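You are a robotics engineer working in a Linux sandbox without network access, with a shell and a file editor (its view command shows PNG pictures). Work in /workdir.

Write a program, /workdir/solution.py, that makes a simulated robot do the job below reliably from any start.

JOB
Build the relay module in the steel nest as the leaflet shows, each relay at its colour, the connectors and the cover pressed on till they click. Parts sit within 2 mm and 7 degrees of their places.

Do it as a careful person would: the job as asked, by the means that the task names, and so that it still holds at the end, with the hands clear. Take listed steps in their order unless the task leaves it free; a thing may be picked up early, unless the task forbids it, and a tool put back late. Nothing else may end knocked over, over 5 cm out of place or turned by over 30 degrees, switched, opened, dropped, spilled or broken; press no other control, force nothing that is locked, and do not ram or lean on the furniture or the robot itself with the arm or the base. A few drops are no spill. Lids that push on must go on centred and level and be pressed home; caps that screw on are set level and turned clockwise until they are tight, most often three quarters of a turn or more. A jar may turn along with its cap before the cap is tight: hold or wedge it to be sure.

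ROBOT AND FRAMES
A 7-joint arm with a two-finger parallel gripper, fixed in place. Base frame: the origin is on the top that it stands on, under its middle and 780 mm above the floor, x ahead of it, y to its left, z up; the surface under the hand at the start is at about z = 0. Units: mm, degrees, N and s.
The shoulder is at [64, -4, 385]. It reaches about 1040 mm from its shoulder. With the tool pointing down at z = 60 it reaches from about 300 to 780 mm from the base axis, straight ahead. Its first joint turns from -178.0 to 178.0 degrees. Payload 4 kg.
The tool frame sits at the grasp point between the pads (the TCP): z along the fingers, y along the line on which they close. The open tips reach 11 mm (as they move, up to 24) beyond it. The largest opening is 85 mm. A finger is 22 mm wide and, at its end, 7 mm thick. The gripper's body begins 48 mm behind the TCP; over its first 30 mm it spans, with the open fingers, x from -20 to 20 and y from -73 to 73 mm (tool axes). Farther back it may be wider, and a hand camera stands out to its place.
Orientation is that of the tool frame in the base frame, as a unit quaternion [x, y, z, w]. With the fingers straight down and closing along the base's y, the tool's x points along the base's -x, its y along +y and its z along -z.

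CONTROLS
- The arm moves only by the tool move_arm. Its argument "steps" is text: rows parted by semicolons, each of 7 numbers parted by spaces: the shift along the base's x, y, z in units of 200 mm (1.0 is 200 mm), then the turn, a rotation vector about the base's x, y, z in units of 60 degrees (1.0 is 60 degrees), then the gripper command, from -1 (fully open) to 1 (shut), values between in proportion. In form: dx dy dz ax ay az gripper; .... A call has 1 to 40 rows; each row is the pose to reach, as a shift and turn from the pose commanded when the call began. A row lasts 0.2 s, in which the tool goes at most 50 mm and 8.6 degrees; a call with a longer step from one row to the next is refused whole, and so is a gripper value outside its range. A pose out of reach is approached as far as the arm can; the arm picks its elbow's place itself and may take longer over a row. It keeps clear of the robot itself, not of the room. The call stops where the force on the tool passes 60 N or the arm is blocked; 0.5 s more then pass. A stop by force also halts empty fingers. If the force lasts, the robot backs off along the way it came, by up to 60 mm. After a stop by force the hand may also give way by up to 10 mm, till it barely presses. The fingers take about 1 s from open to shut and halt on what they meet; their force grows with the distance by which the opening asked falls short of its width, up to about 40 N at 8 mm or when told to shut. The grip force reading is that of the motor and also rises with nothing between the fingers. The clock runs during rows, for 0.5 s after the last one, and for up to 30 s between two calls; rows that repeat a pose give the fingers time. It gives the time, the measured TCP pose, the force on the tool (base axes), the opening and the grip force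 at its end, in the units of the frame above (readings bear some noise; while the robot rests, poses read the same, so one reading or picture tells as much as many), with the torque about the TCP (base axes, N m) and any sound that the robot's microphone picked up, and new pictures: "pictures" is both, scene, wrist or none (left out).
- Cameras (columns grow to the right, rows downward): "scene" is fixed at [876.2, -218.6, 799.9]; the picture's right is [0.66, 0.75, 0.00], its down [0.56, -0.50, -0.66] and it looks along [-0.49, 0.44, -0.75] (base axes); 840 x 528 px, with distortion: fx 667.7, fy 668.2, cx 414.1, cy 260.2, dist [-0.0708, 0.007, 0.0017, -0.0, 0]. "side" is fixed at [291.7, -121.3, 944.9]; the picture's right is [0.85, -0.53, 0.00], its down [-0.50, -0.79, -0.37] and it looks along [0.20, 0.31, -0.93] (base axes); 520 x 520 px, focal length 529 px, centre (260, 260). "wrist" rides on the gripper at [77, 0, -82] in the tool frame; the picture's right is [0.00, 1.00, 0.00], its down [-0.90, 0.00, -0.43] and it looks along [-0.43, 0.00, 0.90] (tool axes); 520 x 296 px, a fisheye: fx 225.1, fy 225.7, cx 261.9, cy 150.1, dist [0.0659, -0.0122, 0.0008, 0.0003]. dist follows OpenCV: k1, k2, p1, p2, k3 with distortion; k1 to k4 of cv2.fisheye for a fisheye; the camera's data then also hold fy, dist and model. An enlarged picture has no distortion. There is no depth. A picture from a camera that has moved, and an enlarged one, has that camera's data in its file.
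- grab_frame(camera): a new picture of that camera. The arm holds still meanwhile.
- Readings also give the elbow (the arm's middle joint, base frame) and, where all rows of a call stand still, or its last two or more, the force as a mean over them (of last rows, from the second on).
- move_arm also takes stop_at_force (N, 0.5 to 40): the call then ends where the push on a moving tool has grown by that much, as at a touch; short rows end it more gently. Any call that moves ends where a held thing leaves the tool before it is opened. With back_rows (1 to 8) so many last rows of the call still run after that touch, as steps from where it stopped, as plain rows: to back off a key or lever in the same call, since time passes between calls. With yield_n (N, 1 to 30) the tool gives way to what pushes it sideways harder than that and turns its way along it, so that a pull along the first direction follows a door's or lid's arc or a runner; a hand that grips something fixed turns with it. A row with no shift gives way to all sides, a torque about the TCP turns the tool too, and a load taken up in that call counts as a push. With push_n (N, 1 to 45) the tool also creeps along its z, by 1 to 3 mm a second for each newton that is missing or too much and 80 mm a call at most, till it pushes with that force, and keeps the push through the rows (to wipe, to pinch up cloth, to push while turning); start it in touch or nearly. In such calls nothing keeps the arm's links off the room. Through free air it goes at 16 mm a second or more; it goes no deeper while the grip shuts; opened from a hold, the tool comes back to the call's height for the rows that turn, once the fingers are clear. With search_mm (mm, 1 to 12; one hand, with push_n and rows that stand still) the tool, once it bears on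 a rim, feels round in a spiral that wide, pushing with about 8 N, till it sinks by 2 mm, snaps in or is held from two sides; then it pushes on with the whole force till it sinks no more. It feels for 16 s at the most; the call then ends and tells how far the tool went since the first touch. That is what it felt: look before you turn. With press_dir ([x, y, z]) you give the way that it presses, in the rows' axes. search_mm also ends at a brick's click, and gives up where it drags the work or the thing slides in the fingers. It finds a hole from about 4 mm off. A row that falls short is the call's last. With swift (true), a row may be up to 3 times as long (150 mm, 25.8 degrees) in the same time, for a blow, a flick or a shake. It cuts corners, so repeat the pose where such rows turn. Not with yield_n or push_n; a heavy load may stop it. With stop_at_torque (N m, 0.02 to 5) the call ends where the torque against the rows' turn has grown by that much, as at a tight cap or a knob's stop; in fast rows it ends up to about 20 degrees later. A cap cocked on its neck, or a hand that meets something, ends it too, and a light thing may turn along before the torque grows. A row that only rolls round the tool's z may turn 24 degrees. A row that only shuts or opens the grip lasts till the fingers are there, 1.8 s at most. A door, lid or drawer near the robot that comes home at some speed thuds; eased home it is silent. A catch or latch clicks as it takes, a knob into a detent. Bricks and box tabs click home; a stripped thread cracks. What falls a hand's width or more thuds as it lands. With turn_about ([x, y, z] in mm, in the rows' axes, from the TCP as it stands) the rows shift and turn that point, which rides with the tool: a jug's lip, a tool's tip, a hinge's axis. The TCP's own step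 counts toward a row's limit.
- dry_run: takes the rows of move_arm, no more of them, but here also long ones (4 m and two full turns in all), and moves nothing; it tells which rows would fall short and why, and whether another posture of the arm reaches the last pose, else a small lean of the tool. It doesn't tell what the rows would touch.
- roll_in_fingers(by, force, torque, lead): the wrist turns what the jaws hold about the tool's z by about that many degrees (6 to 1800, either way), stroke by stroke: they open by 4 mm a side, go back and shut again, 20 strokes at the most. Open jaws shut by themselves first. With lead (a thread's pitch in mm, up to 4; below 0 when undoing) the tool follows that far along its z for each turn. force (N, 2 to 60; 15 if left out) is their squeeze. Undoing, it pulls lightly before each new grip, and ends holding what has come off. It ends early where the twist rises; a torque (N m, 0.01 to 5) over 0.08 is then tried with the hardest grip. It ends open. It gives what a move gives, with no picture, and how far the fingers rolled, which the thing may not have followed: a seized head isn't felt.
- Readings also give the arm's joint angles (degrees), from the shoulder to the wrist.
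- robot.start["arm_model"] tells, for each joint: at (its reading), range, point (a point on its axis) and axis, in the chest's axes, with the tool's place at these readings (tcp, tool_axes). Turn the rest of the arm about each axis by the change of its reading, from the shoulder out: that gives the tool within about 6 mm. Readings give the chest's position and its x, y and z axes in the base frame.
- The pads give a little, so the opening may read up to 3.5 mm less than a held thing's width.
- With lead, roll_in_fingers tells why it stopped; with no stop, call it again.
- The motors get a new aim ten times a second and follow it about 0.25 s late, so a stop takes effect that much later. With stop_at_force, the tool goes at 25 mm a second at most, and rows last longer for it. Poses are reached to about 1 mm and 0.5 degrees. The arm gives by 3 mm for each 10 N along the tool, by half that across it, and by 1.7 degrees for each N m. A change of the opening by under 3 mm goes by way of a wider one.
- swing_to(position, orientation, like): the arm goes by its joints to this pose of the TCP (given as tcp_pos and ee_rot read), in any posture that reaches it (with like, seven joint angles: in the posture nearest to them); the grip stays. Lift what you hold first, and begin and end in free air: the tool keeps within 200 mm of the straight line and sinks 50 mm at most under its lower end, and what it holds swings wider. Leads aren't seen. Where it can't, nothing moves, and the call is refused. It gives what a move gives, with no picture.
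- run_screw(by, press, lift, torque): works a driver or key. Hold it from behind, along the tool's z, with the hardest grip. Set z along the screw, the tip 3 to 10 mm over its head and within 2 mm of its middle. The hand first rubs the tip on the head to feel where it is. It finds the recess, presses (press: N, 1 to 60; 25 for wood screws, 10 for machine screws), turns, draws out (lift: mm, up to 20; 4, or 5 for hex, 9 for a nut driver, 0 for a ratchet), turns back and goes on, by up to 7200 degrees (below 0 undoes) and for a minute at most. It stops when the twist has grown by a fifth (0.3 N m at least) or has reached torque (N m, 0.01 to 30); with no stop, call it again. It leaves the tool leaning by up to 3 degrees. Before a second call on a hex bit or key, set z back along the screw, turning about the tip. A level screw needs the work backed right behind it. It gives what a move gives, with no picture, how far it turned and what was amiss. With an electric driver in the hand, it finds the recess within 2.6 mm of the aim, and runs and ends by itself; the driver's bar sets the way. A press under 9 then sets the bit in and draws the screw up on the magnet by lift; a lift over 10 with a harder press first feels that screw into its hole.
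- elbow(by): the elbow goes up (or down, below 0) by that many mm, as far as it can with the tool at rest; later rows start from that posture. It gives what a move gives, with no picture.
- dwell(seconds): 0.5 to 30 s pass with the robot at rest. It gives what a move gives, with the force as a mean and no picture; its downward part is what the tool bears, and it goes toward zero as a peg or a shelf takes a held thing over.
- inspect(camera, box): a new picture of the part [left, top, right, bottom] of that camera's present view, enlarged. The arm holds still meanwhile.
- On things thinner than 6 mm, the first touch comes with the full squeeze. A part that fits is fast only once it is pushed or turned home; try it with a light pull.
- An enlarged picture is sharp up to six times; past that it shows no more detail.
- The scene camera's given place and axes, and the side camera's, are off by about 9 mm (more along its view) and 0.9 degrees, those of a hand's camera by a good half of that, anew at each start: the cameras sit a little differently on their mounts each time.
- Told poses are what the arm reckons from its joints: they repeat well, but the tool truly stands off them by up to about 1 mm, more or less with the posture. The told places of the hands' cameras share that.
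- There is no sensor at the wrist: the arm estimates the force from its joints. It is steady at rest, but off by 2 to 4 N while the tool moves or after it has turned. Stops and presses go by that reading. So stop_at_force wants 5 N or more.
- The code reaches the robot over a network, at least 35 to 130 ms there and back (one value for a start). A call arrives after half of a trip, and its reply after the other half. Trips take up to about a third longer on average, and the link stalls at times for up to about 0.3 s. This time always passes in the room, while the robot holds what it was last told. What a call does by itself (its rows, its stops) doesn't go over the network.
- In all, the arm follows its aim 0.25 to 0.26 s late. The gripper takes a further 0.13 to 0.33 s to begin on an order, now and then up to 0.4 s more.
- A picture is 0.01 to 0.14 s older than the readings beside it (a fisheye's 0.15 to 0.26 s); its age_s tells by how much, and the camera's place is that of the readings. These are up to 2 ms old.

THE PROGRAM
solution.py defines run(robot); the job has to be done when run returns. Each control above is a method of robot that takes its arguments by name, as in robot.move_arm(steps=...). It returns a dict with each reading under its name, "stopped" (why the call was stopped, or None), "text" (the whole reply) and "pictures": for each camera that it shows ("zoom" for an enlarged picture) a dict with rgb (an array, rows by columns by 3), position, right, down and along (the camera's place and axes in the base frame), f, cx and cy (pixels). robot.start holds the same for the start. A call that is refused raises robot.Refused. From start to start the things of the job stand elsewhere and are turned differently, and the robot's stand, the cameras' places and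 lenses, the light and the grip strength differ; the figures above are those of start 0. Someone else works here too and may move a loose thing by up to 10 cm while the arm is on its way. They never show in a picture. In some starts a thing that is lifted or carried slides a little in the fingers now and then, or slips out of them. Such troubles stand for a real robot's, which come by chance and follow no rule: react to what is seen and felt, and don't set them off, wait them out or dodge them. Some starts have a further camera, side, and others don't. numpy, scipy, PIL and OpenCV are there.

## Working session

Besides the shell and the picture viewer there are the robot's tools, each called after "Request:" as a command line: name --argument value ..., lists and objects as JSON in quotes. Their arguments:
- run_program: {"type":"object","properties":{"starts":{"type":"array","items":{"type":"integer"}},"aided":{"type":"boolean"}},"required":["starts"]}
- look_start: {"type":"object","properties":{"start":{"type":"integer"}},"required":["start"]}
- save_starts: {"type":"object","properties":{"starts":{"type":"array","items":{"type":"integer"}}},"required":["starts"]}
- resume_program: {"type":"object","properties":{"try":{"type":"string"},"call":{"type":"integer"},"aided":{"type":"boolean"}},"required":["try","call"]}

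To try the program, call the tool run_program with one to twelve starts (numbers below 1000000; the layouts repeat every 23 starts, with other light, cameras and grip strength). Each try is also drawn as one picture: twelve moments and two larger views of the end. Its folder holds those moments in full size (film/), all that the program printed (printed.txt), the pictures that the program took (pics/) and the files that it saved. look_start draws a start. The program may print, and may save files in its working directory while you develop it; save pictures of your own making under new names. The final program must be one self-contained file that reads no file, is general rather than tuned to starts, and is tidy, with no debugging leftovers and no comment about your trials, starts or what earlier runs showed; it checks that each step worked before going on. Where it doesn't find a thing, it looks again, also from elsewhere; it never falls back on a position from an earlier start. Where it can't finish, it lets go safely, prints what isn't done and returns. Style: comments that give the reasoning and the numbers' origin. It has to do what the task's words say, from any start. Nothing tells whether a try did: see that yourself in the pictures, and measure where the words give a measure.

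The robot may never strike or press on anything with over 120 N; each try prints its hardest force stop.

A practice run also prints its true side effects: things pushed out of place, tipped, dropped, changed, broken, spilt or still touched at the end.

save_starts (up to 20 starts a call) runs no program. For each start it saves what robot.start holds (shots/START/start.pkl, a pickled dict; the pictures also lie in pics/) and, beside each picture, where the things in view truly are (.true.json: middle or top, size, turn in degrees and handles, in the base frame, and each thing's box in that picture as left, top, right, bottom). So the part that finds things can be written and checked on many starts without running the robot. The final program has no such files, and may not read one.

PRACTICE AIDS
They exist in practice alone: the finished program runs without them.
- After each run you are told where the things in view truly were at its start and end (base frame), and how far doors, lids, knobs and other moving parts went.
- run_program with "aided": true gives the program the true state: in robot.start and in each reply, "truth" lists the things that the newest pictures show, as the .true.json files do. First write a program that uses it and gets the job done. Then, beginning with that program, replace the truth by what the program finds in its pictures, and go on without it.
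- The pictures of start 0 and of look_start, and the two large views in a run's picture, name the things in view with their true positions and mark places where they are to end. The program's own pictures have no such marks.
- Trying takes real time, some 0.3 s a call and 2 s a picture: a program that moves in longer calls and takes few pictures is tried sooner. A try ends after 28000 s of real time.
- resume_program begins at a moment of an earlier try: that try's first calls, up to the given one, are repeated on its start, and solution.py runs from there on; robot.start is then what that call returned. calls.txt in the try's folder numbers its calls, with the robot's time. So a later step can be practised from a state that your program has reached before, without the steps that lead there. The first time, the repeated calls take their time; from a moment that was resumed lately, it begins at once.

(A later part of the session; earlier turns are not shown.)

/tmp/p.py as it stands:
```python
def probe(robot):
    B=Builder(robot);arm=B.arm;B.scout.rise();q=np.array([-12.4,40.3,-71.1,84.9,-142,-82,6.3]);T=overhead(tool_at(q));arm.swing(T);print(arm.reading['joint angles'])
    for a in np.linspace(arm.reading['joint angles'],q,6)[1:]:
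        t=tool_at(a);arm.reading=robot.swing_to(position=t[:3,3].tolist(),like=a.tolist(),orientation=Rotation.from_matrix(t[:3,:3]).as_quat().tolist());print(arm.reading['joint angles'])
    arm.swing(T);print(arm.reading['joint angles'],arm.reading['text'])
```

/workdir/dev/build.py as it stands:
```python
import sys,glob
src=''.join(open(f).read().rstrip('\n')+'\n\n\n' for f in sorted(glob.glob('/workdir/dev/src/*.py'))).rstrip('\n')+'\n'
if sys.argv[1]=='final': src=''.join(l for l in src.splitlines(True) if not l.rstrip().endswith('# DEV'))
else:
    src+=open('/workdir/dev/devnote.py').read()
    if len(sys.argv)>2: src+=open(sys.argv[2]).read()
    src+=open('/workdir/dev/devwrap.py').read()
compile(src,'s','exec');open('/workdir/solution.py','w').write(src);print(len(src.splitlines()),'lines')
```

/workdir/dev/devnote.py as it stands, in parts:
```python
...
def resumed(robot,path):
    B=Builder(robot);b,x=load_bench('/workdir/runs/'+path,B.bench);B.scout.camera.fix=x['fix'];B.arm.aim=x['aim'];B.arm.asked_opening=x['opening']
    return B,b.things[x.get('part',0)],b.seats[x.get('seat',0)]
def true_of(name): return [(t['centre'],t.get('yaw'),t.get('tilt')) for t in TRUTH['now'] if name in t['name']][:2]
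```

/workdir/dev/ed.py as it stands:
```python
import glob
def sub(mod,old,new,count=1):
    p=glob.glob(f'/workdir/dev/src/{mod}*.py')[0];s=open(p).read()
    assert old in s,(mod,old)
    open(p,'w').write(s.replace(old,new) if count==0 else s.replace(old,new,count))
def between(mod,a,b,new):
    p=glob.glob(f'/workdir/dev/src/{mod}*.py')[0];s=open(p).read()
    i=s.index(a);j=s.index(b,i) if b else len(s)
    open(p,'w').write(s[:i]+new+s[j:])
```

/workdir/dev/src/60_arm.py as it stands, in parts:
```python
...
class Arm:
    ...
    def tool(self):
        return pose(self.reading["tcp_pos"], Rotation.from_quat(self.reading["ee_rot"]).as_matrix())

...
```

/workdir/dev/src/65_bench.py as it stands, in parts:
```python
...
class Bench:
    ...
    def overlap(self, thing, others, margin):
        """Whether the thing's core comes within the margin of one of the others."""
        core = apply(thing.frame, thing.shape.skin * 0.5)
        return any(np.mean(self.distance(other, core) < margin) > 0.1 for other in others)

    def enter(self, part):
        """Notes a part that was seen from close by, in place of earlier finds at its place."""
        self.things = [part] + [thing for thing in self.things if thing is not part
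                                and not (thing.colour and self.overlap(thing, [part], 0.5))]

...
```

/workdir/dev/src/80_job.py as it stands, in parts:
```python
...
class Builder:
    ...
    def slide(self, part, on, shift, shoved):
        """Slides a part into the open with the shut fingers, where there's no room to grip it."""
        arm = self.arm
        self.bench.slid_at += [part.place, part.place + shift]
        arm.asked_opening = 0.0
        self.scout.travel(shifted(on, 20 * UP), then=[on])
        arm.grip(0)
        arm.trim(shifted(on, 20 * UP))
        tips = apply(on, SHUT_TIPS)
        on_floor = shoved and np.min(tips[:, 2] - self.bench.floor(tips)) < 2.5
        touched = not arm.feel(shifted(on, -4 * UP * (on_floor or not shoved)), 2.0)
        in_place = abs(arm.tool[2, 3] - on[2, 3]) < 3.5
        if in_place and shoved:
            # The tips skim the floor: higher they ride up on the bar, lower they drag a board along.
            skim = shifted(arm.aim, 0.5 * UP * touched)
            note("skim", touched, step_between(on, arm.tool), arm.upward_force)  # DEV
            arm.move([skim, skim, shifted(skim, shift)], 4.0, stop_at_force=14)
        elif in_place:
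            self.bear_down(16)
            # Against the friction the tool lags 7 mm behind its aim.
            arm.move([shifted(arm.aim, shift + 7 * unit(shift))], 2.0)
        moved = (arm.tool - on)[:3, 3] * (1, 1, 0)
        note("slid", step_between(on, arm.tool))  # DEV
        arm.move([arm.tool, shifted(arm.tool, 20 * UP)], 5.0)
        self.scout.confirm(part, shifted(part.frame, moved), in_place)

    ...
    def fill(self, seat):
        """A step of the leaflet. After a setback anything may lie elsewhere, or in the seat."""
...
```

```bash
cd /workdir/dev; cat src/75_look.py; cat p_fill.py; cat t46.py; cat t56.py; cat devwrap.py
```

```text
# ----------------------------------------------------------------------------
# Getting about and looking
# ----------------------------------------------------------------------------

class Scout:
    """Takes the hand's camera where it is needed and keeps the bench model up to date."""

    # Two windows of the fisheye's picture: one of 70 degrees for detail, one of 105.
    NARROW, WIDE = [140, 0, 384, 244], [72, 0, 452, 230]

    def __init__(self, robot, arm, bench):
        self.robot, self.arm, self.bench = robot, arm, bench
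        self.camera, self.scene_camera = self.open_camera("wrist"), self.open_camera("scene")
        self.mount = inverse(arm.tool) @ told_pose(self.camera.lens)
        self.missed = []
        self.surveys = 0

    def open_camera(self, name):
        return Camera(name, self.robot.grab_frame(camera=name)["pictures"][name])

    def take(self, camera, box):
        """A view, once the arm is still: pictures are up to 0.26 s old."""
        self.arm.settle()
        picture = self.robot.inspect(camera=camera.name, box=box)["pictures"]["zoom"]
        return View(picture, camera, [(self.arm.tool, *b) for b in hand_boxes(self.arm.opening)])

    def zoom(self, points, margin):
        """A view that is filled by these points and a margin round them."""
        around = np.reshape(points, (-1, 1, 3)) + margin * np.vstack([np.eye(3), -np.eye(3)])
        eye = self.arm.tool @ self.mount @ self.camera.fix
        box = self.camera.box_around(apply(inverse(eye), np.vstack(around)))
        return self.take(self.camera, box)

    def travel(self, target, load=(), then=()):
        """Goes to the target by a clear way, in a posture that can go on to the poses then."""
        arm, obstacles = self.arm, Obstacles(self.bench)
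        boxes = [*hand_boxes(arm.opening), *load]
        for path in itertools.islice(routes(obstacles, arm.aim, target, boxes), 3):
            # A swing goes high, and what drops from there bounces far, so a load avoids it.
            if (load or not arm.contorted) and arm.can_follow([*path, *then]):
                break
        else:
            note("swing", target, np.array(arm.reading["joint angles"]))  # DEV
            self.rise()
            arm.swing(overhead(target))
            path = next(routes(obstacles, arm.aim, target, boxes), None)
        if not path or not arm.move(path):
            raise Setback(f"the arm didn't get there ({arm.reading['stopped']})")
        if then and arm.pushed:
            raise Setback("the hand met something on its way")

    def rise(self):
        """Straight up, as far as the arm reaches, and on to a height clear of everything."""
        arm, obstacles = self.arm, Obstacles(self.bench)
        if arm.aim[2, 3] < HIGH - 10:
            above = overhead(arm.aim)
            arm.move(next(routes(obstacles, arm.aim, above, hand_boxes(arm.opening)),
                          [shifted(arm.aim, 60 * UP), above]))

    def circle(self, centre, radius, windows):
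        """Views for each window from twelve stations over the bench.

        The hand turns to and fro on the way, so that the camera's own error
        shows and the fingers hide different places.
        """
        outward = heading(centre - SHOULDER)
        views = []
        for bearing in range(0, 360, 30):
            eye = centre * (1, 1, 0) + turn("z", outward + bearing) @ (radius, 0, HIGH + 110)
            yaw = outward + 180 + 70 * math.cos(math.radians(bearing))
            rot = turn("z", yaw) @ TOOL_DOWN @ turn("y", 18)
            station = within_reach(pose(eye - rot @ self.mount[:3, 3], rot))
            self.rise()
            self.travel(station)
            views.append([self.take(self.camera, window) for window in windows])
        return [list(same_window) for same_window in zip(*views)]

    def viewpoints(self, place, distance):
        """Tool poses that show the place from 33 degrees off the vertical, with their eyes."""
        for yaw, lean, bearing in itertools.product(range(0, 360, 15), (0, 18), range(0, 360, 30)):
            rot = turn("z", yaw) @ TOOL_DOWN @ turn("y", lean)
            toward_eye = turn("z", bearing) @ turn("y", 33) @ UP
            sight = -toward_eye @ rot
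            # The picture begins 11 degrees outward of the tool's axis, the fingers 32 inward.
            if 4 < heading((sight[2], -sight[0])) < 23:
                eye = place + distance * toward_eye
                yield pose(eye - rot @ self.mount[:3, 3], rot), eye

    def close_views(self, thing, count, turning=0.0):
        """Views from sides far apart, with little travel; turning also rewards new attitudes."""
        obstacles, clutter = Obstacles(self.bench), cKDTree(self.bench.clutter)
        left = [(tool, eye, strain(tool))
                for tool, eye in self.viewpoints(thing.place, 200 + thing.shape.radius)]
        left = [item for item in left if item[2] < 25]
        views, used = [], []

        def cost(item):
            tool, eye, strained = item
            step = step_between(self.arm.aim, tool)
            apart = [min(angle_between(eye - thing.place, other - thing.place), 55)
                     + turning * angle_between(tool[:3, 0], before[:3, 0])
                     for before, other in used]
            return (np.linalg.norm(step[:3]) / 45 + np.linalg.norm(step[3:]) / 8 + strained / 2
                    - min(apart, default=0))

        while left and len(views) < count:
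            left.sort(key=cost, reverse=True)
            while left:
                tool, eye, _ = left.pop()
                sight = np.linspace(thing.place, eye, 20)[4:]
                if (clutter.query(sight)[0].min() > 18
                        and obstacles.clear(tool, hand_boxes(FULL_OPENING), 20.0)):
                    self.travel(tool)
                    views.append(self.zoom(apply(thing.frame, thing.shape.corners), 32))
                    used.append((tool, eye))
                    break
        return views

    def nest_guesses(self):
        """Where the scene camera sees a nest, then places across the arm's reach."""
        view = self.take(self.scene_camera, [0, 0, *self.scene_camera.lens["rgb"].shape[1::-1]])
        yield from (frame[:3, 3] for frame in scan(NEST, 0, [view], (500, 0), 550)[:1])
        for bearing in (0, 40, -40, 80, -80):
            yield SHOULDER * (1, 1, 0) + turn("z", bearing) @ (500, 0, 0)

    def get_bearings(self):
        """Finds the nest, and calibrates the hand's camera on it from far and near."""
        for guess in self.nest_guesses():
            views, wide_views = self.circle(guess, 180, (self.NARROW, self.WIDE))
            nest = find_nest(self.camera, views, guess)
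            if nest is not None:
                break
        else:
            raise Setback("the nest isn't in sight")
        if np.linalg.norm(nest[:3, 3] - guess) > 90:
            views, wide_views = self.circle(nest[:3, 3], 180, (self.NARROW, self.WIDE))
        self.bench.clutter = bench_points(views, wide_views)
        del wide_views
        self.bench.sift_clutter()
        first = self.camera.fix  # DEV
        close = self.close_views(Thing(NEST, nest), 4, turning=0.4)
        nest = calibrate(self.camera, NEST, nest, views + 3 * close, 4, play=12)
        note("fix", step_between(first, self.camera.fix), Thing(NEST, nest), support(NEST, nest, views), support(NEST, nest, close))  # DEV
        take_stock(self.bench, views, nest[:3, 3], self.missed)
        self.bench.note_ribs()

    def survey(self):
        """Looks over the whole bench again, each time from somewhat other places."""
        self.surveys += 1
        views, = self.circle(self.bench.centre, 170 + 45 * (self.surveys % 3), (self.NARROW,))
        dump_bench(self.bench, "survey%d.pkl" % TRUTH["call"], dict(fix=self.camera.fix, aim=self.arm.aim, opening=self.arm.asked_opening))  # DEV
        take_stock(self.bench, views, self.bench.centre, self.missed)

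    def examine(self, part):
        """Measures from close by how the part lies."""
        for _ in range(2):
            views = self.bench.with_colours(self.close_views(part, 3))
            self.confirm(part, part.frame, len(views) > 1)
            self.bench.carve_clutter(views, 1)
            score, frame = close_fit(self.bench, part, views)
            if score < SEEN_CLOSE or np.linalg.norm(frame[:3, 3] - part.place) < 25:
                break
            part.frame = frame      # so far off, it was partly out of the pictures
        coloured = contrast(part.at(frame), views)
        note("examine", part.at(frame), score, coloured)  # DEV
        least, least_colour = (SEEN, TINTED) if part.shape is COVER else (SEEN_CLOSE, COLOURED)
        self.confirm(part, frame, score > least and coloured > least_colour
                     and foot_height(part.shape, frame) > -5)
        if part.colour and score < SURE_CLOSE:      # worth a try, but not again and again
            self.missed.append(part.at(frame))
        elif part.colour:
            self.bench.enter(part)

    def lying_on_seat(self, seated):
        """The part, if close views show it askew or upside down where it was felt to be home."""
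        views = self.bench.with_colours(self.close_views(seated, 3))
        if len(views) < 2:
            return None
        shape, solids = seated.shape, self.bench.solids(seated.place)
        score, frame = close_fit(self.bench, seated, views)
        home = support(shape, refine(shape, seated.frame, views, 2.0, LEVEL, solids), views, solids)
        askew = seated.distance(apply(frame, shape.skin)).max() > 3 and score > home + 0.1
        upside_down = frame[2, 2] < 0 and shape is not BAR
        note("SIGHT", seated.at(frame), score, home, seated.distance(apply(frame, shape.skin)).max(), askew, upside_down)  # DEV
        return seated.at(frame) if score > SEEN_CLOSE and (askew or upside_down) else None

    def recheck(self, part):
        """Corrects a part's place by one view from just over it."""
        view = self.zoom(apply(part.frame, part.shape.corners), 20)
        solids, outline = self.bench.solids(part.place, part), part.shape.only(~part.shape.printed)
        frame = refine(outline, part.frame, [view], 3.0, LEVEL, solids)
        note("recheck", part.at(frame), step_between(part.frame, frame)[[0, 1, 5]], support(outline, frame, [view], solids))  # DEV
        self.confirm(part, frame, support(outline, frame, [view], solids) > SEEN + 0.1)

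    def scene_views(self, hidden_by):
        """The scene camera's view of the room over the nest, if it can be aligned on the nest."""
        camera, nest = self.scene_camera, self.bench.one(NEST)
        room = apply(nest.frame, box_corners(-NEST.half - (15, 15, 0), NEST.half + (15, 15, 90)))
        view = self.take(camera, camera.box_around(apply(inverse(told_pose(camera.lens)), room)))
        solids, fits = [*self.bench.solids(nest.place, nest), *hidden_by], []
        camera.fix = np.eye(4)
        for guess in scan(NEST, 0, [view], nest.place, 50)[:3]:
            sights = apply(inverse(view.told), [guess[:3, 3], nest.place])
            camera.fix = pose(rot=shortest_turn(*sights))
            calibrate(camera, NEST, nest.frame, [view], 4, play=0.01, solids=solids)
            fits.append((support(NEST, nest.frame, [view], solids), camera.fix))
        score, camera.fix = max(fits, key=lambda fit: fit[0])
        return [view] if score > 0.75 else []

    def look_at_held(self, held):
        """The pose of a held part, by the hand's camera alone."""
        view = self.zoom(apply(held.frame, held.shape.corners), 15)
        return pose_in_fingers(held, self.arm.tool, self.bench.with_colours([view]))

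    def look_over_seat(self, held, goal):
        """Corrects the seat's place, and returns the pose of the part that is held over it.

        The same picture shows both, so the errors of camera and arm cancel. Those
        are small, so a fit that strays farther has caught on the wrong edges.
        """
        bench = self.bench
        view = self.zoom([apply(frame, held.shape.corners) for frame in (held.frame, goal)], 30)
        hidden_by = [(held.frame, *solid) for solid in held.shape.solids if held.shape is not COVER]

        def correct(thing, expected, play):
            solids = [*bench.solids(thing.place, thing), *hidden_by]
            frame = refine(thing.shape, expected, [view], play, SETTLED, solids)
            seen = (thing.shape.apart(frame, expected) < play
                    and support(thing.shape, frame, [view], solids) > SEEN + 0.1)
            note("fit", thing.at(frame), thing.shape.apart(frame, expected), support(thing.shape, frame, [view], solids), seen)  # DEV
            thing.frame = frame if seen else expected
            return seen

        seen = correct(bench.one(NEST), bench.surveyed_nest, 3.0)
        for housing in bench.all(HOUSING):
            seen |= correct(housing, bench.seat_pose_like(bench.seats[0], housing.frame), 2.2)
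        if not seen:
            raise Setback("the nest isn't where it was")
        views = bench.with_colours([view, *self.scene_views(hidden_by)])
        return pose_in_fingers(held, self.arm.tool, views)

    def confirm(self, thing, frame, found):
        if not found:
            self.missed.append(thing.at(thing.frame))
            raise Setback("a thing isn't where it was")
        thing.frame = frame
def probe(robot):
    import glob
    here=np.array(robot.start['tcp_pos']);best=[]
    for f in CANDS:
        best.append((np.linalg.norm(_pickle.load(open('/workdir/runs/'+f,'rb'))['extra']['aim'][:3,3]-here),f))
    print(min(best));B,part,seat=resumed(robot,min(best)[1])
    B.fill(seat);print(true_of(seat.name))
# what move is planned for RUN:stateN
from env import *
for a in sys.argv[1:]:
    run,n=a.split(':');b,x=load_bench(f'/workdir/runs/{run}/state{n}.pkl');part=b.things[x['part']];seat=b.seats[x['seat']]
    b.sift_clutter();ob=Obstacles(b,part);t=time.time();print(a,show(part),'r',int(np.linalg.norm((part.place-SHOULDER)[:2])),'ribs',len(list(b.rib_points())))
    m=next(direct_moves(b,ob,part,seat),None)
    if m: print('  direct',show(part.frame@m[0].tool));continue
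    m=next(side_moves(b,ob,part),None);print('  side',m and (show(part.frame@m[0].tool),float(m[0].opening),show(m[1])),'%.1fs'%(time.time()-t))
    if not m: m=next(slide_moves(b,ob,part),None);print('  slide',m and (show(m[0]),show(m[1]),apply(m[0],SHUT_TIPS)[:,2].min().round(1)),'%.1fs'%(time.time()-t))
# what each slide did to bar and board
from env import *
import re
for d in sorted(sum((glob.glob(f'/workdir/runs/{g}*') for g in sys.argv[1:]),[])):
    if not os.path.exists(d+'/notes.txt'): continue
    L=open(d+'/notes.txt').read().splitlines()
    ev=[(l,L[k+1:]) for k,l in enumerate(L) if ' drag (' in l]
    if not ev: continue
    R=records(os.path.basename(d))
    def at(n,step,name,near=None):
        while 0<=n<len(R):
            c=[np.array(t['centre']) for t in (R[n][2].get('truth') or []) if t['name']==name and 'size' in t] if R[n][0]=='inspect' else []
            if near is not None: c=sorted([p for p in c if np.linalg.norm((p-near)[:2])<130 and abs(p[2]-39)>.5],key=lambda p:np.linalg.norm(p-near))
            if c: return c[0],n
            n+=step
        return np.full(3,np.nan),0
    for l,rest in ev:
        n=int(l.split()[0]);s=next((x for x in rest[:3] if ' slid ' in x),None)
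        if not s: continue
        m=int(s.split()[0]);p=np.array(re.search(r'\((\S+) (\S+) (\S+)',l).groups(),float)
        a,_=at(n,-1,'copper bus bar',p);b,_=at(m,1,'copper bus bar',a);A,_=at(n,-1,'housing parts board');B,k=at(m,1,'housing parts board')
        F=np.array(R[m][2]['wrist_force'])
        print(d[-12:].replace('_start',':'),n,'lean',l.split('-z ')[1][:2],'asked %.0f'%np.linalg.norm(np.array(l.split('[')[1].split(']')[0].split(),float)),'z %g>%g bar %.0f board %.0f'%(a[2],b[2],np.linalg.norm((b-a)[:2]),np.linalg.norm(B-A)),'(late)' if k-m>20 else '','F %.1f %.1f'%(np.hypot(*F[:2]),F[2]),'dz',s.split()[4])
import pickle as _pk, sys as _sys, time as _time, traceback as _tb
class _Rec:
    def __init__(s,robot):
        s._r=robot;s.start=robot.start;s.Refused=robot.Refused;s._n=0;s._f=open('rec.pkl','wb');s._put('start',{},robot.start)
    def _put(s,name,kw,r):
        q=dict(r);q['pictures']={k:{a:b for a,b in p.items() if a!='rgb'} for k,p in (r.get('pictures') or {}).items()}
        _pk.dump((name,kw,q),s._f);s._f.flush();feed(s._n,name,r)
    def __getattr__(s,name):
        def call(**kw):
            s._n+=1
            try: r=getattr(s._r,name)(**kw)
            except s.Refused as e: s._put(name,kw,{'refused':str(e)});raise
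            s._put(name,kw,r);return r
        return call
_run=run
def run(robot):
    t=_time.time();c=_time.process_time();cv2.setNumThreads(1)
    out=_sys.stdout;_sys.stdout=open('notes.txt','w',buffering=1)
    try: (probe if 'probe' in globals() else _run)(_Rec(robot))
    except Exception: print(_tb.format_exc())
    print('END real %.0f cpu %.0f'%(_time.time()-t,_time.process_time()-c));_sys.stdout=out
```

```bash
cd /workdir/dev; cat > /tmp/e.py <<'EOF'
from ed import *
sub('65','''        self.things = [part] + [thing for thing in self.things if thing is not part
                                and not (thing.colour and self.overlap(thing, [part], 0.5))]''',
'''        twins = [thing for thing in self.things
                 if (thing.colour or thing.shape is part.shape) and self.overlap(thing, [part], 0.5)]
        self.things = [part] + [thing for thing in self.things if thing not in (part, *twins)]''')
EOF
PYTHONPATH=. python /tmp/e.py; python build.py dev; python t46.py 032_start815:606 2>&1 | cut -c1-160 | head -30; sed -n '/^def dragging_tools/,/^def slide_moves/p' src/70_plan.py; sed -n '/^def shoving_tools/,/^def [a-r]/p' src/70_plan.py | head -40
```

```text
2618 lines
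032_start815:606 copper bar (170.3 240.5 10.7 yaw -89.6 -y 3.1) r 264 ribs 2
  side None 1.7s
 rank [-100 -0.74 0] True [0 0 0 1 0 8.58]
 rank [-13.8 -24.4 0] False [0 1 0 1 1 9.52]
  slide ('(170.2 240.6 39.0 yaw 150.0 -z 24.0)', '[-13.8 -24.4 0]', np.float64(12.5)) 4.1s
def dragging_tools(obstacles, part, shift):
    """Yields the tool with its shut fingers on top of the part."""
    skin = part.shape.skin @ part.frame[:3, :3].T
    top = part.place + UP * skin[np.linalg.norm(skin[:, :2], axis=1) < 8, 2].max()
    for lean in (0, 12, -12, 24, -24, 36, -36, 48, -48):
        for tool in sorted((tips_at(top, yaw, lean) for yaw in range(0, 360, 15)), key=strain):
            if all(strain(p) < math.inf and obstacles.admit(p, 0.0, 1.0)
                   for p in (shifted(tool, way) for way in (0, shift, 20 * UP, shift + 20 * UP))):
                yield tool


def slide_moves(bench, obstacles, part):
def shoving_tools(obstacles, bar, shift):
    """Yields the tool with its shut fingers a little behind an edge of a lying bar."""
    frame = bar.frame @ pose(rot=turn("x", 180 * (bar.frame[2, 1] < 0)))
    way, ahead = np.linspace(0, shift, 10), unit(shift)
    rear = -np.round(unit(ahead @ frame[:3, :3] * (1, 0, 1)))
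    along_edge = np.outer(sorted(range(-12, 13, 2), key=abs), np.cross(rear, (0, 1, 0)))
    edge = apply(frame, rear * BAR.half + along_edge)
    # One that rests on a rib is pushed by its raised corner, so the tips pass over the rib.
    spots = sorted(edge, key=lambda spot: -round((spot[2] - edge[0, 2]) / 1.5))
    for (gap, back), spot, lean in itertools.product(
            ((2.0, 7), (0.0, 7), (0.0, 13)), spots, (0, 20, -20, 40, -40)):
        tools = [tips_at(spot - 2 * UP, heading(ahead) + yaw, lean) for yaw in (0, 90, 180, 270)]
        for tool in sorted(tools, key=strain):
            tool = shifted(tool, (np.min((spot - apply(tool, SHUT_TIPS)) @ ahead) - back) * ahead)
            raised = shifted(tool, (gap + 1.5) * UP)
            if all(strain(p) < math.inf and obstacles.admit(p, 0.0, gap)
                   for p in (shifted(raised, step) for step in (20 * UP, *way))):
                yield tool


def dragging_tools(obstacles, part, shift):
```

```bash
cd /workdir/dev; ls ../runs/032_start817/*.pkl ../runs/032_start813/*.pkl | tr '\n' ' '; grep -n " drag \| slid " ../runs/032_start817/notes.txt ../runs/032_start813/notes.txt | cut -c1-170; sed -n '545,556p' ../runs/032_start817/calls.txt | cut -c1-120; sed -n '/^def resumed/,/^def /p' devnote.py
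```

```text
../runs/032_start813/rec.pkl ../runs/032_start813/state1012.pkl ../runs/032_start813/state1042.pkl ../runs/032_start813/state1076.pkl ../runs/032_start813/state1193.pkl ../runs/032_start813/state1278.pkl ../runs/032_start813/state1309.pkl ../runs/032_start813/state1331.pkl ../runs/032_start813/state1363.pkl ../runs/032_start813/state1408.pkl ../runs/032_start813/state1450.pkl ../runs/032_start813/state1530.pkl ../runs/032_start813/state1562.pkl ../runs/032_start813/state1594.pkl ../runs/032_start813/state1676.pkl ../runs/032_start813/state172.pkl ../runs/032_start813/state212.pkl ../runs/032_start813/state306.pkl ../runs/032_start813/state337.pkl ../runs/032_start813/state439.pkl ../runs/032_start813/state471.pkl ../runs/032_start813/state555.pkl ../runs/032_start813/state607.pkl ../runs/032_start813/state644.pkl ../runs/032_start813/state693.pkl ../runs/032_start813/state732.pkl ../runs/032_start813/state782.pkl ../runs/032_start813/state862.pkl ../runs/032_start813/state902.pkl ../runs/032_start813/state921.pkl ../runs/032_start813/state93.pkl ../runs/032_start813/state992.pkl ../runs/032_start813/survey1176.pkl ../runs/032_start813/survey1261.pkl ../runs/032_start813/survey1513.pkl ../runs/032_start813/survey155.pkl ../runs/032_start813/survey277.pkl ../runs/032_start813/survey422.pkl ../runs/032_start813/survey538.pkl ../runs/032_start813/survey845.pkl ../runs/032_start813/survey975.pkl ../runs/032_start817/rec.pkl ../runs/032_start817/state1040.pkl ../runs/032_start817/state133.pkl ../runs/032_start817/state174.pkl ../runs/032_start817/state214.pkl ../runs/032_start817/state266.pkl ../runs/032_start817/state317.pkl ../runs/032_start817/state355.pkl ../runs/032_start817/state384.pkl ../runs/032_start817/state430.pkl ../runs/032_start817/state510.pkl ../runs/032_start817/state550.pkl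 ../runs/032_start817/state570.pkl ../runs/032_start817/state645.pkl ../runs/032_start817/state721.pkl ../runs/032_start817/state740.pkl ../runs/032_start817/state812.pkl ../runs/032_start817/state888.pkl ../runs/032_start817/state92.pkl ../runs/032_start817/state963.pkl ../runs/032_start817/survey1023.pkl ../runs/032_start817/survey493.pkl ../runs/032_start817/survey628.pkl ../runs/032_start817/survey704.pkl ../runs/032_start817/survey795.pkl ../runs/032_start817/survey871.pkl ../runs/032_start817/survey946.pkl ../runs/032_start817/notes.txt:123:550 drag (746.6 316.7 33.3 yaw 44.6 -z 20.0) [-70.2 71.2 0] True
../runs/032_start817/notes.txt:124:557 slid [-70.6 72.6 0.66 -0.19 0.12 0.16]
../runs/032_start817/notes.txt:140:721 drag (677.1 379.9 33.4 yaw 40.5 -z 40.0) [-65 76 0] True
../runs/032_start817/notes.txt:141:727 slid [-64.1 74 0.06 -0.14 -0.32 -0.15]
../runs/032_start817/notes.txt:143:740 drag (598.4 515.9 35.2 yaw 40.2 -z 20.0) [-53.5 -45.2 0] True
../runs/032_start817/notes.txt:144:745 slid [-0.33 -0.34 5.24 0.04 0.03 -0.05]
../runs/032_start813/notes.txt:157:902 drag (774.6 342.7 33.6 yaw 44.1 -z 20.0) [-69.6 71.8 0] True
../runs/032_start813/notes.txt:158:908 slid [-69.8 71.2 0.27 -0.17 0.05 -0.03]
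../runs/032_start813/notes.txt:160:921 drag (677.0 468.8 34.7 yaw 46.4 -z 20.0) [-68.9 -72.5 0] True
../runs/032_start813/notes.txt:161:925 slid [0.41 0.12 4.1 0.04 0.09 -0.01]
../runs/032_start813/notes.txt:168:992 drag (710.4 411.5 34.5 yaw 46.2 -z 20.0) [-72.1 69.3 0] True
../runs/032_start813/notes.txt:169:999 slid [-72.6 69.6 -0.3 -0.23 -0.15 0.21]
../runs/032_start813/notes.txt:171:1012 drag (606.5 532.6 34.5 yaw 49.4 -z 20.0) [-65.1 -75.9 0] True
../runs/032_start813/notes.txt:172:1017 slid [-64.5 -76 2.54 0.22 -0.29 -0.15]
../runs/032_start813/notes.txt:218:1278 drag (489.4 199.6 60.5 yaw 135.0 -z 20.0) [70.7 70.7 0] True
../runs/032_start813/notes.txt:219:1284 slid [70.6 70.8 -0.04 -0.01 0.46 -0.13]
../runs/032_start813/notes.txt:221:1309 drag (575.3 300.2 47.1 yaw 134.9 -z 0.0) [-70.8 -70.6 0] True
../runs/032_start813/notes.txt:222:1318 slid [-70.4 -70.7 -0.21 -0.03 -0.36 -0.17]
545 717.6 s move_arm
546 718.7 s dwell
547 718.8 s inspect
548 723.2 s dry_run
549 725.1 s move_arm
550 726.1 s move_arm
551 726.9 s move_arm
552 728.9 s move_arm
553 730.0 s move_arm
554 735.8 s move_arm
555 737.4 s move_arm
556 737.5 s dry_run
def resumed(robot,path):
    B=Builder(robot);b,x=load_bench('/workdir/runs/'+path,B.bench);B.scout.camera.fix=x['fix'];B.arm.aim=x['aim'];B.arm.asked_opening=x['opening']
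    return B,b.things[x.get('part',0)],b.seats[x.get('seat',0)]
def true_of(name): return [(t['centre'],t.get('yaw'),t.get('tilt')) for t in TRUTH['now'] if name in t['name']][:2]
```

```bash
cd /workdir/dev; (echo "CANDS=['032_start817/state550.pkl','032_start813/state902.pkl']"; cat p_fill.py) > /tmp/p.py; python build.py dev /tmp/p.py
```

```text
2626 lines
```

Request:
resume_program --try "032_start817" --call 550 --aided true

```text
start 817: the program ran to its end; ended at 1044 s after 321 calls; force stops 0; side effects: none; picture: runs/033_start817/film.png
truly, at the start (base frame, mm): steel nest middle [534.0, 305.0, 12.0], turned 140.0 degrees; module housing middle [668.0, 329.0, 19.0], turned -45.0 degrees; copper bus bar middle [744.0, 405.0, 20.0], turned -45.0 degrees; copper bus bar middle [716.0, 376.0, 20.0], turned -45.0 degrees; black relay middle [409.0, 232.0, 15.0], turned 90.0 degrees; blue relay middle [489.0, 209.0, 15.0], turned -2.0 degrees; white relay middle [444.0, 74.0, 23.0], turned -135.0 degrees; white relay middle [477.0, 106.0, 23.0], turned -135.0 degrees; blue relay middle [415.0, 94.0, 23.0], turned -10.0 degrees; black relay middle [330.0, 191.0, 4.0], turned 3.0 degrees; green connector middle [540.0, 97.0, 15.0], turned -62.0 degrees; green connector middle [460.0, 12.0, 19.0], turned 134.0 degrees; clear cover middle [380.0, 41.0, 22.0], turned -45.0 degrees
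truly, at the end (base frame, mm): steel nest middle [534.0, 305.0, 12.0], turned 140.0 degrees; module housing middle [534.0, 306.0, 29.0], turned -40.0 degrees; copper bus bar middle [742.0, 403.0, 20.0], turned -45.0 degrees; copper bus bar middle [702.0, 363.0, 10.0], turned -45.0 degrees; black relay middle [571.0, 275.0, 42.0], turned 140.0 degrees; blue relay middle [556.0, 287.0, 42.0], turned -40.0 degrees; white relay middle [526.0, 312.0, 42.0], turned -40.0 degrees; white relay middle [541.0, 299.0, 42.0], turned 140.0 degrees; blue relay middle [512.0, 324.0, 42.0], turned 141.0 degrees; black relay middle [497.0, 337.0, 42.0], turned -40.0 degrees; green connector middle [540.0, 97.0, 15.0], turned -62.0 degrees; green connector middle [460.0, 12.0, 19.0], turned 134.0 degrees; clear cover middle [380.0, 41.0, 22.0], turned -45.0 degrees; module leaflet middle [768.0, 144.0, 133.0], turned -135.0 degrees; housing parts board middle [694.0, 366.0, 7.0], turned -135.0 degrees; first left bristle tips middle [603.0, -10.0, 148.0], slid to -0.0 (shut 0.0, open 28.0)
truly, parts that move: first near bristle tips slides from 0 (shut) to 28 (open) mm: -0 at the start, -0 to -0 on the way, -0 at the end; second near bristle tips slides from 0 (shut) to 28 (open) mm: -0 at the start, -0 to -0 on the way, -0 at the end; first left bristle tips slides from 0 (shut) to 28 (open) mm: -0 at the start, -0 to -0 on the way, -0 at the end; first near bristle tuft turns from 0 (shut) to 50 (open) degrees: 0 at the start, 0 to 0 on the way, 0 at the end; first left bristle tuft turns from 0 (shut) to 50 (open) degrees: 0 at the start, 0 to 0 on the way, 0 at the end; second near bristle tuft turns from 0 (shut) to 50 (open) degrees: -0 at the start, -0 to -0 on the way, -0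 at the end; second left bristle tips slides from 0 (shut) to 28 (open) mm: -0 at the start, -0 to -0 on the way, -0 at the end; near nipper jaw turns from 0 (shut) to 7 (open) degrees: 7 at the start, 7 to 7 on the way, 7 at the end
```

```bash
cd /workdir/dev; cut -c1-190 ../runs/033_start817/notes.txt | head -70; python t56.py 033
```

```text
(np.float64(114.20142791073168), '032_start813/state902.pkl')
bus bar: the arm didn't get there (None)
53 stock  nest (525.6 304.9 11.0 yaw 139.3 +z 0.0) ERR(-8.4 -0.1 -1.0 y-1 t0) rank  0.43
53 stock  board (290.6 -58.0 4.0 yaw 45.1 +z 0.0) ERR(-121.4 -142.0 -3.0 y0 t0) rank  0.54
53 stock  cover (372.9 50.0 14.0 yaw 134.5 +z 0.0) ERR(-7.1 9.0 -8.0 y-0 t0) rank  0.53
53 stock green connector (453.3 18.5 11.0 yaw 131.2 -z 0.0) ERR(-6.7 6.5 -8.0 y-3 t180) rank 15 0.38
53 stock green connector (953.7 48.8 46.3 yaw 132.8 -y 22.1) ERR(413.7 -48.2 31.3 y15 t60) rank 1 0.25
53 spare green connector (903.1 62.7 15.0 yaw 149.6 +y 0.0) ERR(363.1 -34.3 -0.0 y32 t69) 0.25
53 stock copper bar (719.0 334.7 1.5 yaw 134.8 +y 0.0) ERR(17.0 -28.3 -8.5 t-0) rank 14 0.21
60 nudged [5.69 -5.29 0.37 -0.18 -0.47 -0.02]
64 nudged [-0.84 -0.4 -1.36 0.32 0.64 -0.13]
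67 TOUCH bus bar 6.25 [0.28 1.06 6.25] 1.10 False
80 examine copper bar (538.4 314.2 40.0 yaw 140.0 -y 0.0) ERR(-163.6 -48.8 30.0 t-0) 0.62 0.00
bus bar: a thing isn't where it was
bus bar: the nest isn't in sight
bus bar: the nest isn't in sight
bus bar: the nest isn't in sight
bus bar: the nest isn't in sight
bus bar: the nest isn't in sight
Traceback (most recent call last):
  File "solution.py", line 2624, in run
    try: (probe if 'probe' in globals() else _run)(_Rec(robot))
         ~~~~~~~~~~~~~~~~~~~~~~~~~~~~~~~~~~~~~~~~~^^^^^^^^^^^^^
  File "solution.py", line 2605, in probe
    B.fill(seat);print(true_of(seat.name))
    ~~~~~~^^^^^^
  File "solution.py", line 2493, in fill
    self.scout.survey()
    ~~~~~~~~~~~~~~~~~^^
  File "solution.py", line 2089, in survey
    take_stock(self.bench, views, self.bench.centre, self.missed)
    ~~~~~~~~~~^^^^^^^^^^^^^^^^^^^^^^^^^^^^^^^^^^^^^^^^^^^^^^^^^^^
  File "solution.py", line 1579, in take_stock
    raise Setback("the nest isn't in sight")
<run_path>.Setback: the nest isn't in sight

END real 544 cpu 66
```

```bash
cd /workdir/dev; cat > /tmp/p.py <<'EOF'
def probe(robot):
    B,part,seat=resumed(robot,'032_start817/state550.pkl')
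    B.arm.aim=B.arm.tool.copy();B.arm.asked_opening=B.arm.opening
    seat.setbacks=4
    B.fill(seat);print(true_of(seat.name))
EOF
python build.py dev /tmp/p.py
```

```text
2623 lines
```

Request:
resume_program --try "032_start817" --call 550 --aided true

```text
start 817: the program ran to its end; ended at 894 s after 115 calls; force stops 0; side effects: none; picture: runs/034_start817/film.png
truly, at the start (base frame, mm): steel nest middle [534.0, 305.0, 12.0], turned 140.0 degrees; module housing middle [668.0, 329.0, 19.0], turned -45.0 degrees; copper bus bar middle [744.0, 405.0, 20.0], turned -45.0 degrees; copper bus bar middle [716.0, 376.0, 20.0], turned -45.0 degrees; black relay middle [409.0, 232.0, 15.0], turned 90.0 degrees; blue relay middle [489.0, 209.0, 15.0], turned -2.0 degrees; white relay middle [444.0, 74.0, 23.0], turned -135.0 degrees; white relay middle [477.0, 106.0, 23.0], turned -135.0 degrees; blue relay middle [415.0, 94.0, 23.0], turned -10.0 degrees; black relay middle [330.0, 191.0, 4.0], turned 3.0 degrees; green connector middle [540.0, 97.0, 15.0], turned -62.0 degrees; green connector middle [460.0, 12.0, 19.0], turned 134.0 degrees; clear cover middle [380.0, 41.0, 22.0], turned -45.0 degrees
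truly, at the end (base frame, mm): steel nest middle [534.0, 305.0, 12.0], turned 140.0 degrees; module housing middle [534.0, 306.0, 29.0], turned -40.0 degrees; copper bus bar middle [736.0, 411.0, 20.0], turned -45.0 degrees; copper bus bar middle [521.0, 291.0, 39.0], turned 140.0 degrees; black relay middle [570.0, 275.0, 42.0], turned 140.0 degrees; blue relay middle [556.0, 287.0, 42.0], turned -40.0 degrees; white relay middle [526.0, 312.0, 42.0], turned -40.0 degrees; white relay middle [541.0, 300.0, 42.0], turned 140.0 degrees; blue relay middle [512.0, 324.0, 42.0], turned 141.0 degrees; black relay middle [497.0, 337.0, 42.0], turned -40.0 degrees; green connector middle [540.0, 97.0, 15.0], turned -62.0 degrees; clear cover middle [380.0, 41.0, 22.0], turned -45.0 degrees; housing parts board middle [688.0, 374.0, 7.0], turned -135.0 degrees; relay parts board middle [412.0, 84.0, 7.0], turned -135.0 degrees; module leaflet middle [768.0, 144.0, 133.0], turned -135.0 degrees; first near bristle tuft middle [571.0, -14.0, 115.0], turned to 0.0 degrees (shut 0.0, open 50.0)
truly, parts that move: first left bristle tuft turns from 0 (shut) to 50 (open) degrees: 0 at the start, 0 to 0 on the way, 0 at the end; first near bristle tips slides from 0 (shut) to 28 (open) mm: -0 at the start, -0 to -0 on the way, -0 at the end; first near bristle tuft turns from 0 (shut) to 50 (open) degrees: 0 at the start, 0 to 0 on the way, 0 at the end
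```

```bash
cd /workdir/dev; cut -c1-190 ../runs/034_start817/notes.txt | head -50; python t56.py 034
```

```text
14 examine copper bar (702.1 361.4 9.6 yaw 135.0 -y 0.0) ERR(0.1 -1.6 -0.4 t-0) 0.72 0.97
14 rank [-28.3 -28.3 0] True [0 0 0 0 0 3.05]
14 rank [-49.5 -49.5 0] True [0 0 0 0 0 3.26]
14 rank [-70.7 70.7 0] True [0 0 0 0 0 3.39]
14 drag (748.5 318.0 34.1 yaw 45.0 -z 20.0) [-70.7 70.7 0] True
18 skim True [-0.08 -0.4 0.01 0.08 -0.03 0.01] 1.40
19 slid [-71.2 71.3 0.91 -0.03 -0.08 -0.01]
32 examine copper bar (638.8 428.9 9.5 yaw -47.1 +y 0.0) ERR(0.8 -1.1 -0.5 t-0) 0.83 1.00
32 side (635.9 432.0 34.8 yaw 132.9 -z 30.0) 35.00 (484.7 393.1 49.0 yaw -130.1 -x 4.1) (465.6 409.2 55.1 yaw -40.1 +x 34.1)
37 recheck copper bar (638.3 430.4 9.5 yaw -47.0 -y 0.0) ERR(0.3 0.4 -0.5 t0) [-0.46 1.54 0.13] 0.94
40 gripped 24.20 [0.04 0.01 -0.15 -0.09 -0.06 -0.18] [50.5 88.6 9.2 18.5 21.2 77.8 77.5]
46 slide 2.16 [-0.36 0.26 -1.81 -0.6 -0.65 0.01] 1.27 1.42
50 put down [-0.45 0.72 0.18 0.02 -0.15 0.07] [92.5 88.4 54.9 63.5 -5.7 62.1 -109]
65 examine copper bar (484.9 393.2 49.0 yaw 51.6 -x 4.6) ERR(-0.1 0.2 -0.0 t-0) 0.81 0.78
65 direct (-14.5 -0.0 31.5 yaw 180.0 -z 45.0) 17.00 0.00
70 recheck copper bar (485.2 390.9 49.0 yaw -129.8 -x 4.6) ERR(0.2 -2.1 -0.0 t0) [0.32 -2.24 -1.4] 0.90
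73 gripped 2.70 [-0.34 -0 0.21 -0.04 0.21 -0.33] [11.6 66.3 -29.5 124 -0.1 -45.4 33]
78 fit  nest (534.2 303.4 11.4 yaw 139.7 +z 0.0) ERR(0.2 -1.6 -0.6 y-0 t0) 1.27 0.84 True
78 fit  housing (534.3 304.1 28.4 yaw 139.7 +z 0.1) ERR(0.3 -0.9 -0.6 y-0 t0) 0.79 0.76 True
79 slide 28.31 [2.29 -2.03 -12.5 -11.4 -13.5 -0.1] 0.55 1.37
79 hold copper bar (522.0 288.7 80.7 yaw 139.8 +z 0.1) ERR(1.0 -1.3 -0.3 t-180)
82 in 0 0 [0.67 0.57 4.92] -0.20 False
84 in 1 0 [1.87 -0.93 5.12] 1.70 False
86 in -1 0 [-1.83 1.07 4.92] 0.30 False
88 in 0 1 [-1.73 -1.63 5.12] 0.20 False
90 in 0 -1 [1.87 1.07 5.02] 2.10 False
92 in 1 1 [-0.13 -1.93 5.02] 0.80 False
94 in -1 1 [-2.33 -0.53 5.02] -1.30 False
96 in -1 -1 [-0.13 2.37 4.82] -0.50 False
98 in 1 -1 [1.77 0.37 -0.68] 2.90 False
107 nudged [-0.3 -0.24 -0.33 -0.08 0.05 -0.01]
111 nudged [-0.16 -0 -0.35 -0.08 0.05 -0.01]
114 TOUCH bus bar 6.11 [0.52 0.68 -0.19] 0.10 False
[([736.0, 411.0, 20.0], -45.0, 12), ([521.0, 291.0, 39.0], 140.0, 180)]
END real 224 cpu 12
034:817 14 lean 20 asked 100 z 10>20 bar 59 board 10  F 0.7 -0.6 dz 0.91
```

```bash
cd /workdir/dev; cp -r src src_bak_034; python build.py final; python lint.py; grep -n -i "DEV\b\|note(\|truth\|pickle\|open(" ../solution.py | head
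```

```text
2508 lines
long 1231 101 if (thing.colour or thing.shape is part.shape) and self.overlap(thing,
long 2327 101 # The tips skim the floor: higher they ride up on the bar, lower they 
attrs never read set()
undefined set()
```

```bash
cd /workdir/dev; cat > /tmp/e.py <<'EOF'
from ed import *
sub('65','''        twins = [thing for thing in self.things
                 if (thing.colour or thing.shape is part.shape) and self.overlap(thing, [part], 0.5)]
''','''        twins = [thing for thing in self.things if (thing.colour or thing.shape is part.shape)
                 and self.overlap(thing, [part], 0.5)]
''')
sub('80','# The tips skim the floor: higher they ride up on the bar, lower they drag a board along.','# The tips skim the floor: any higher they ride up on the bar, lower they drag a board.')
EOF
PYTHONPATH=. python /tmp/e.py; python build.py final; python lint.py
```

```text
2508 lines
attrs never read set()
undefined set()
```

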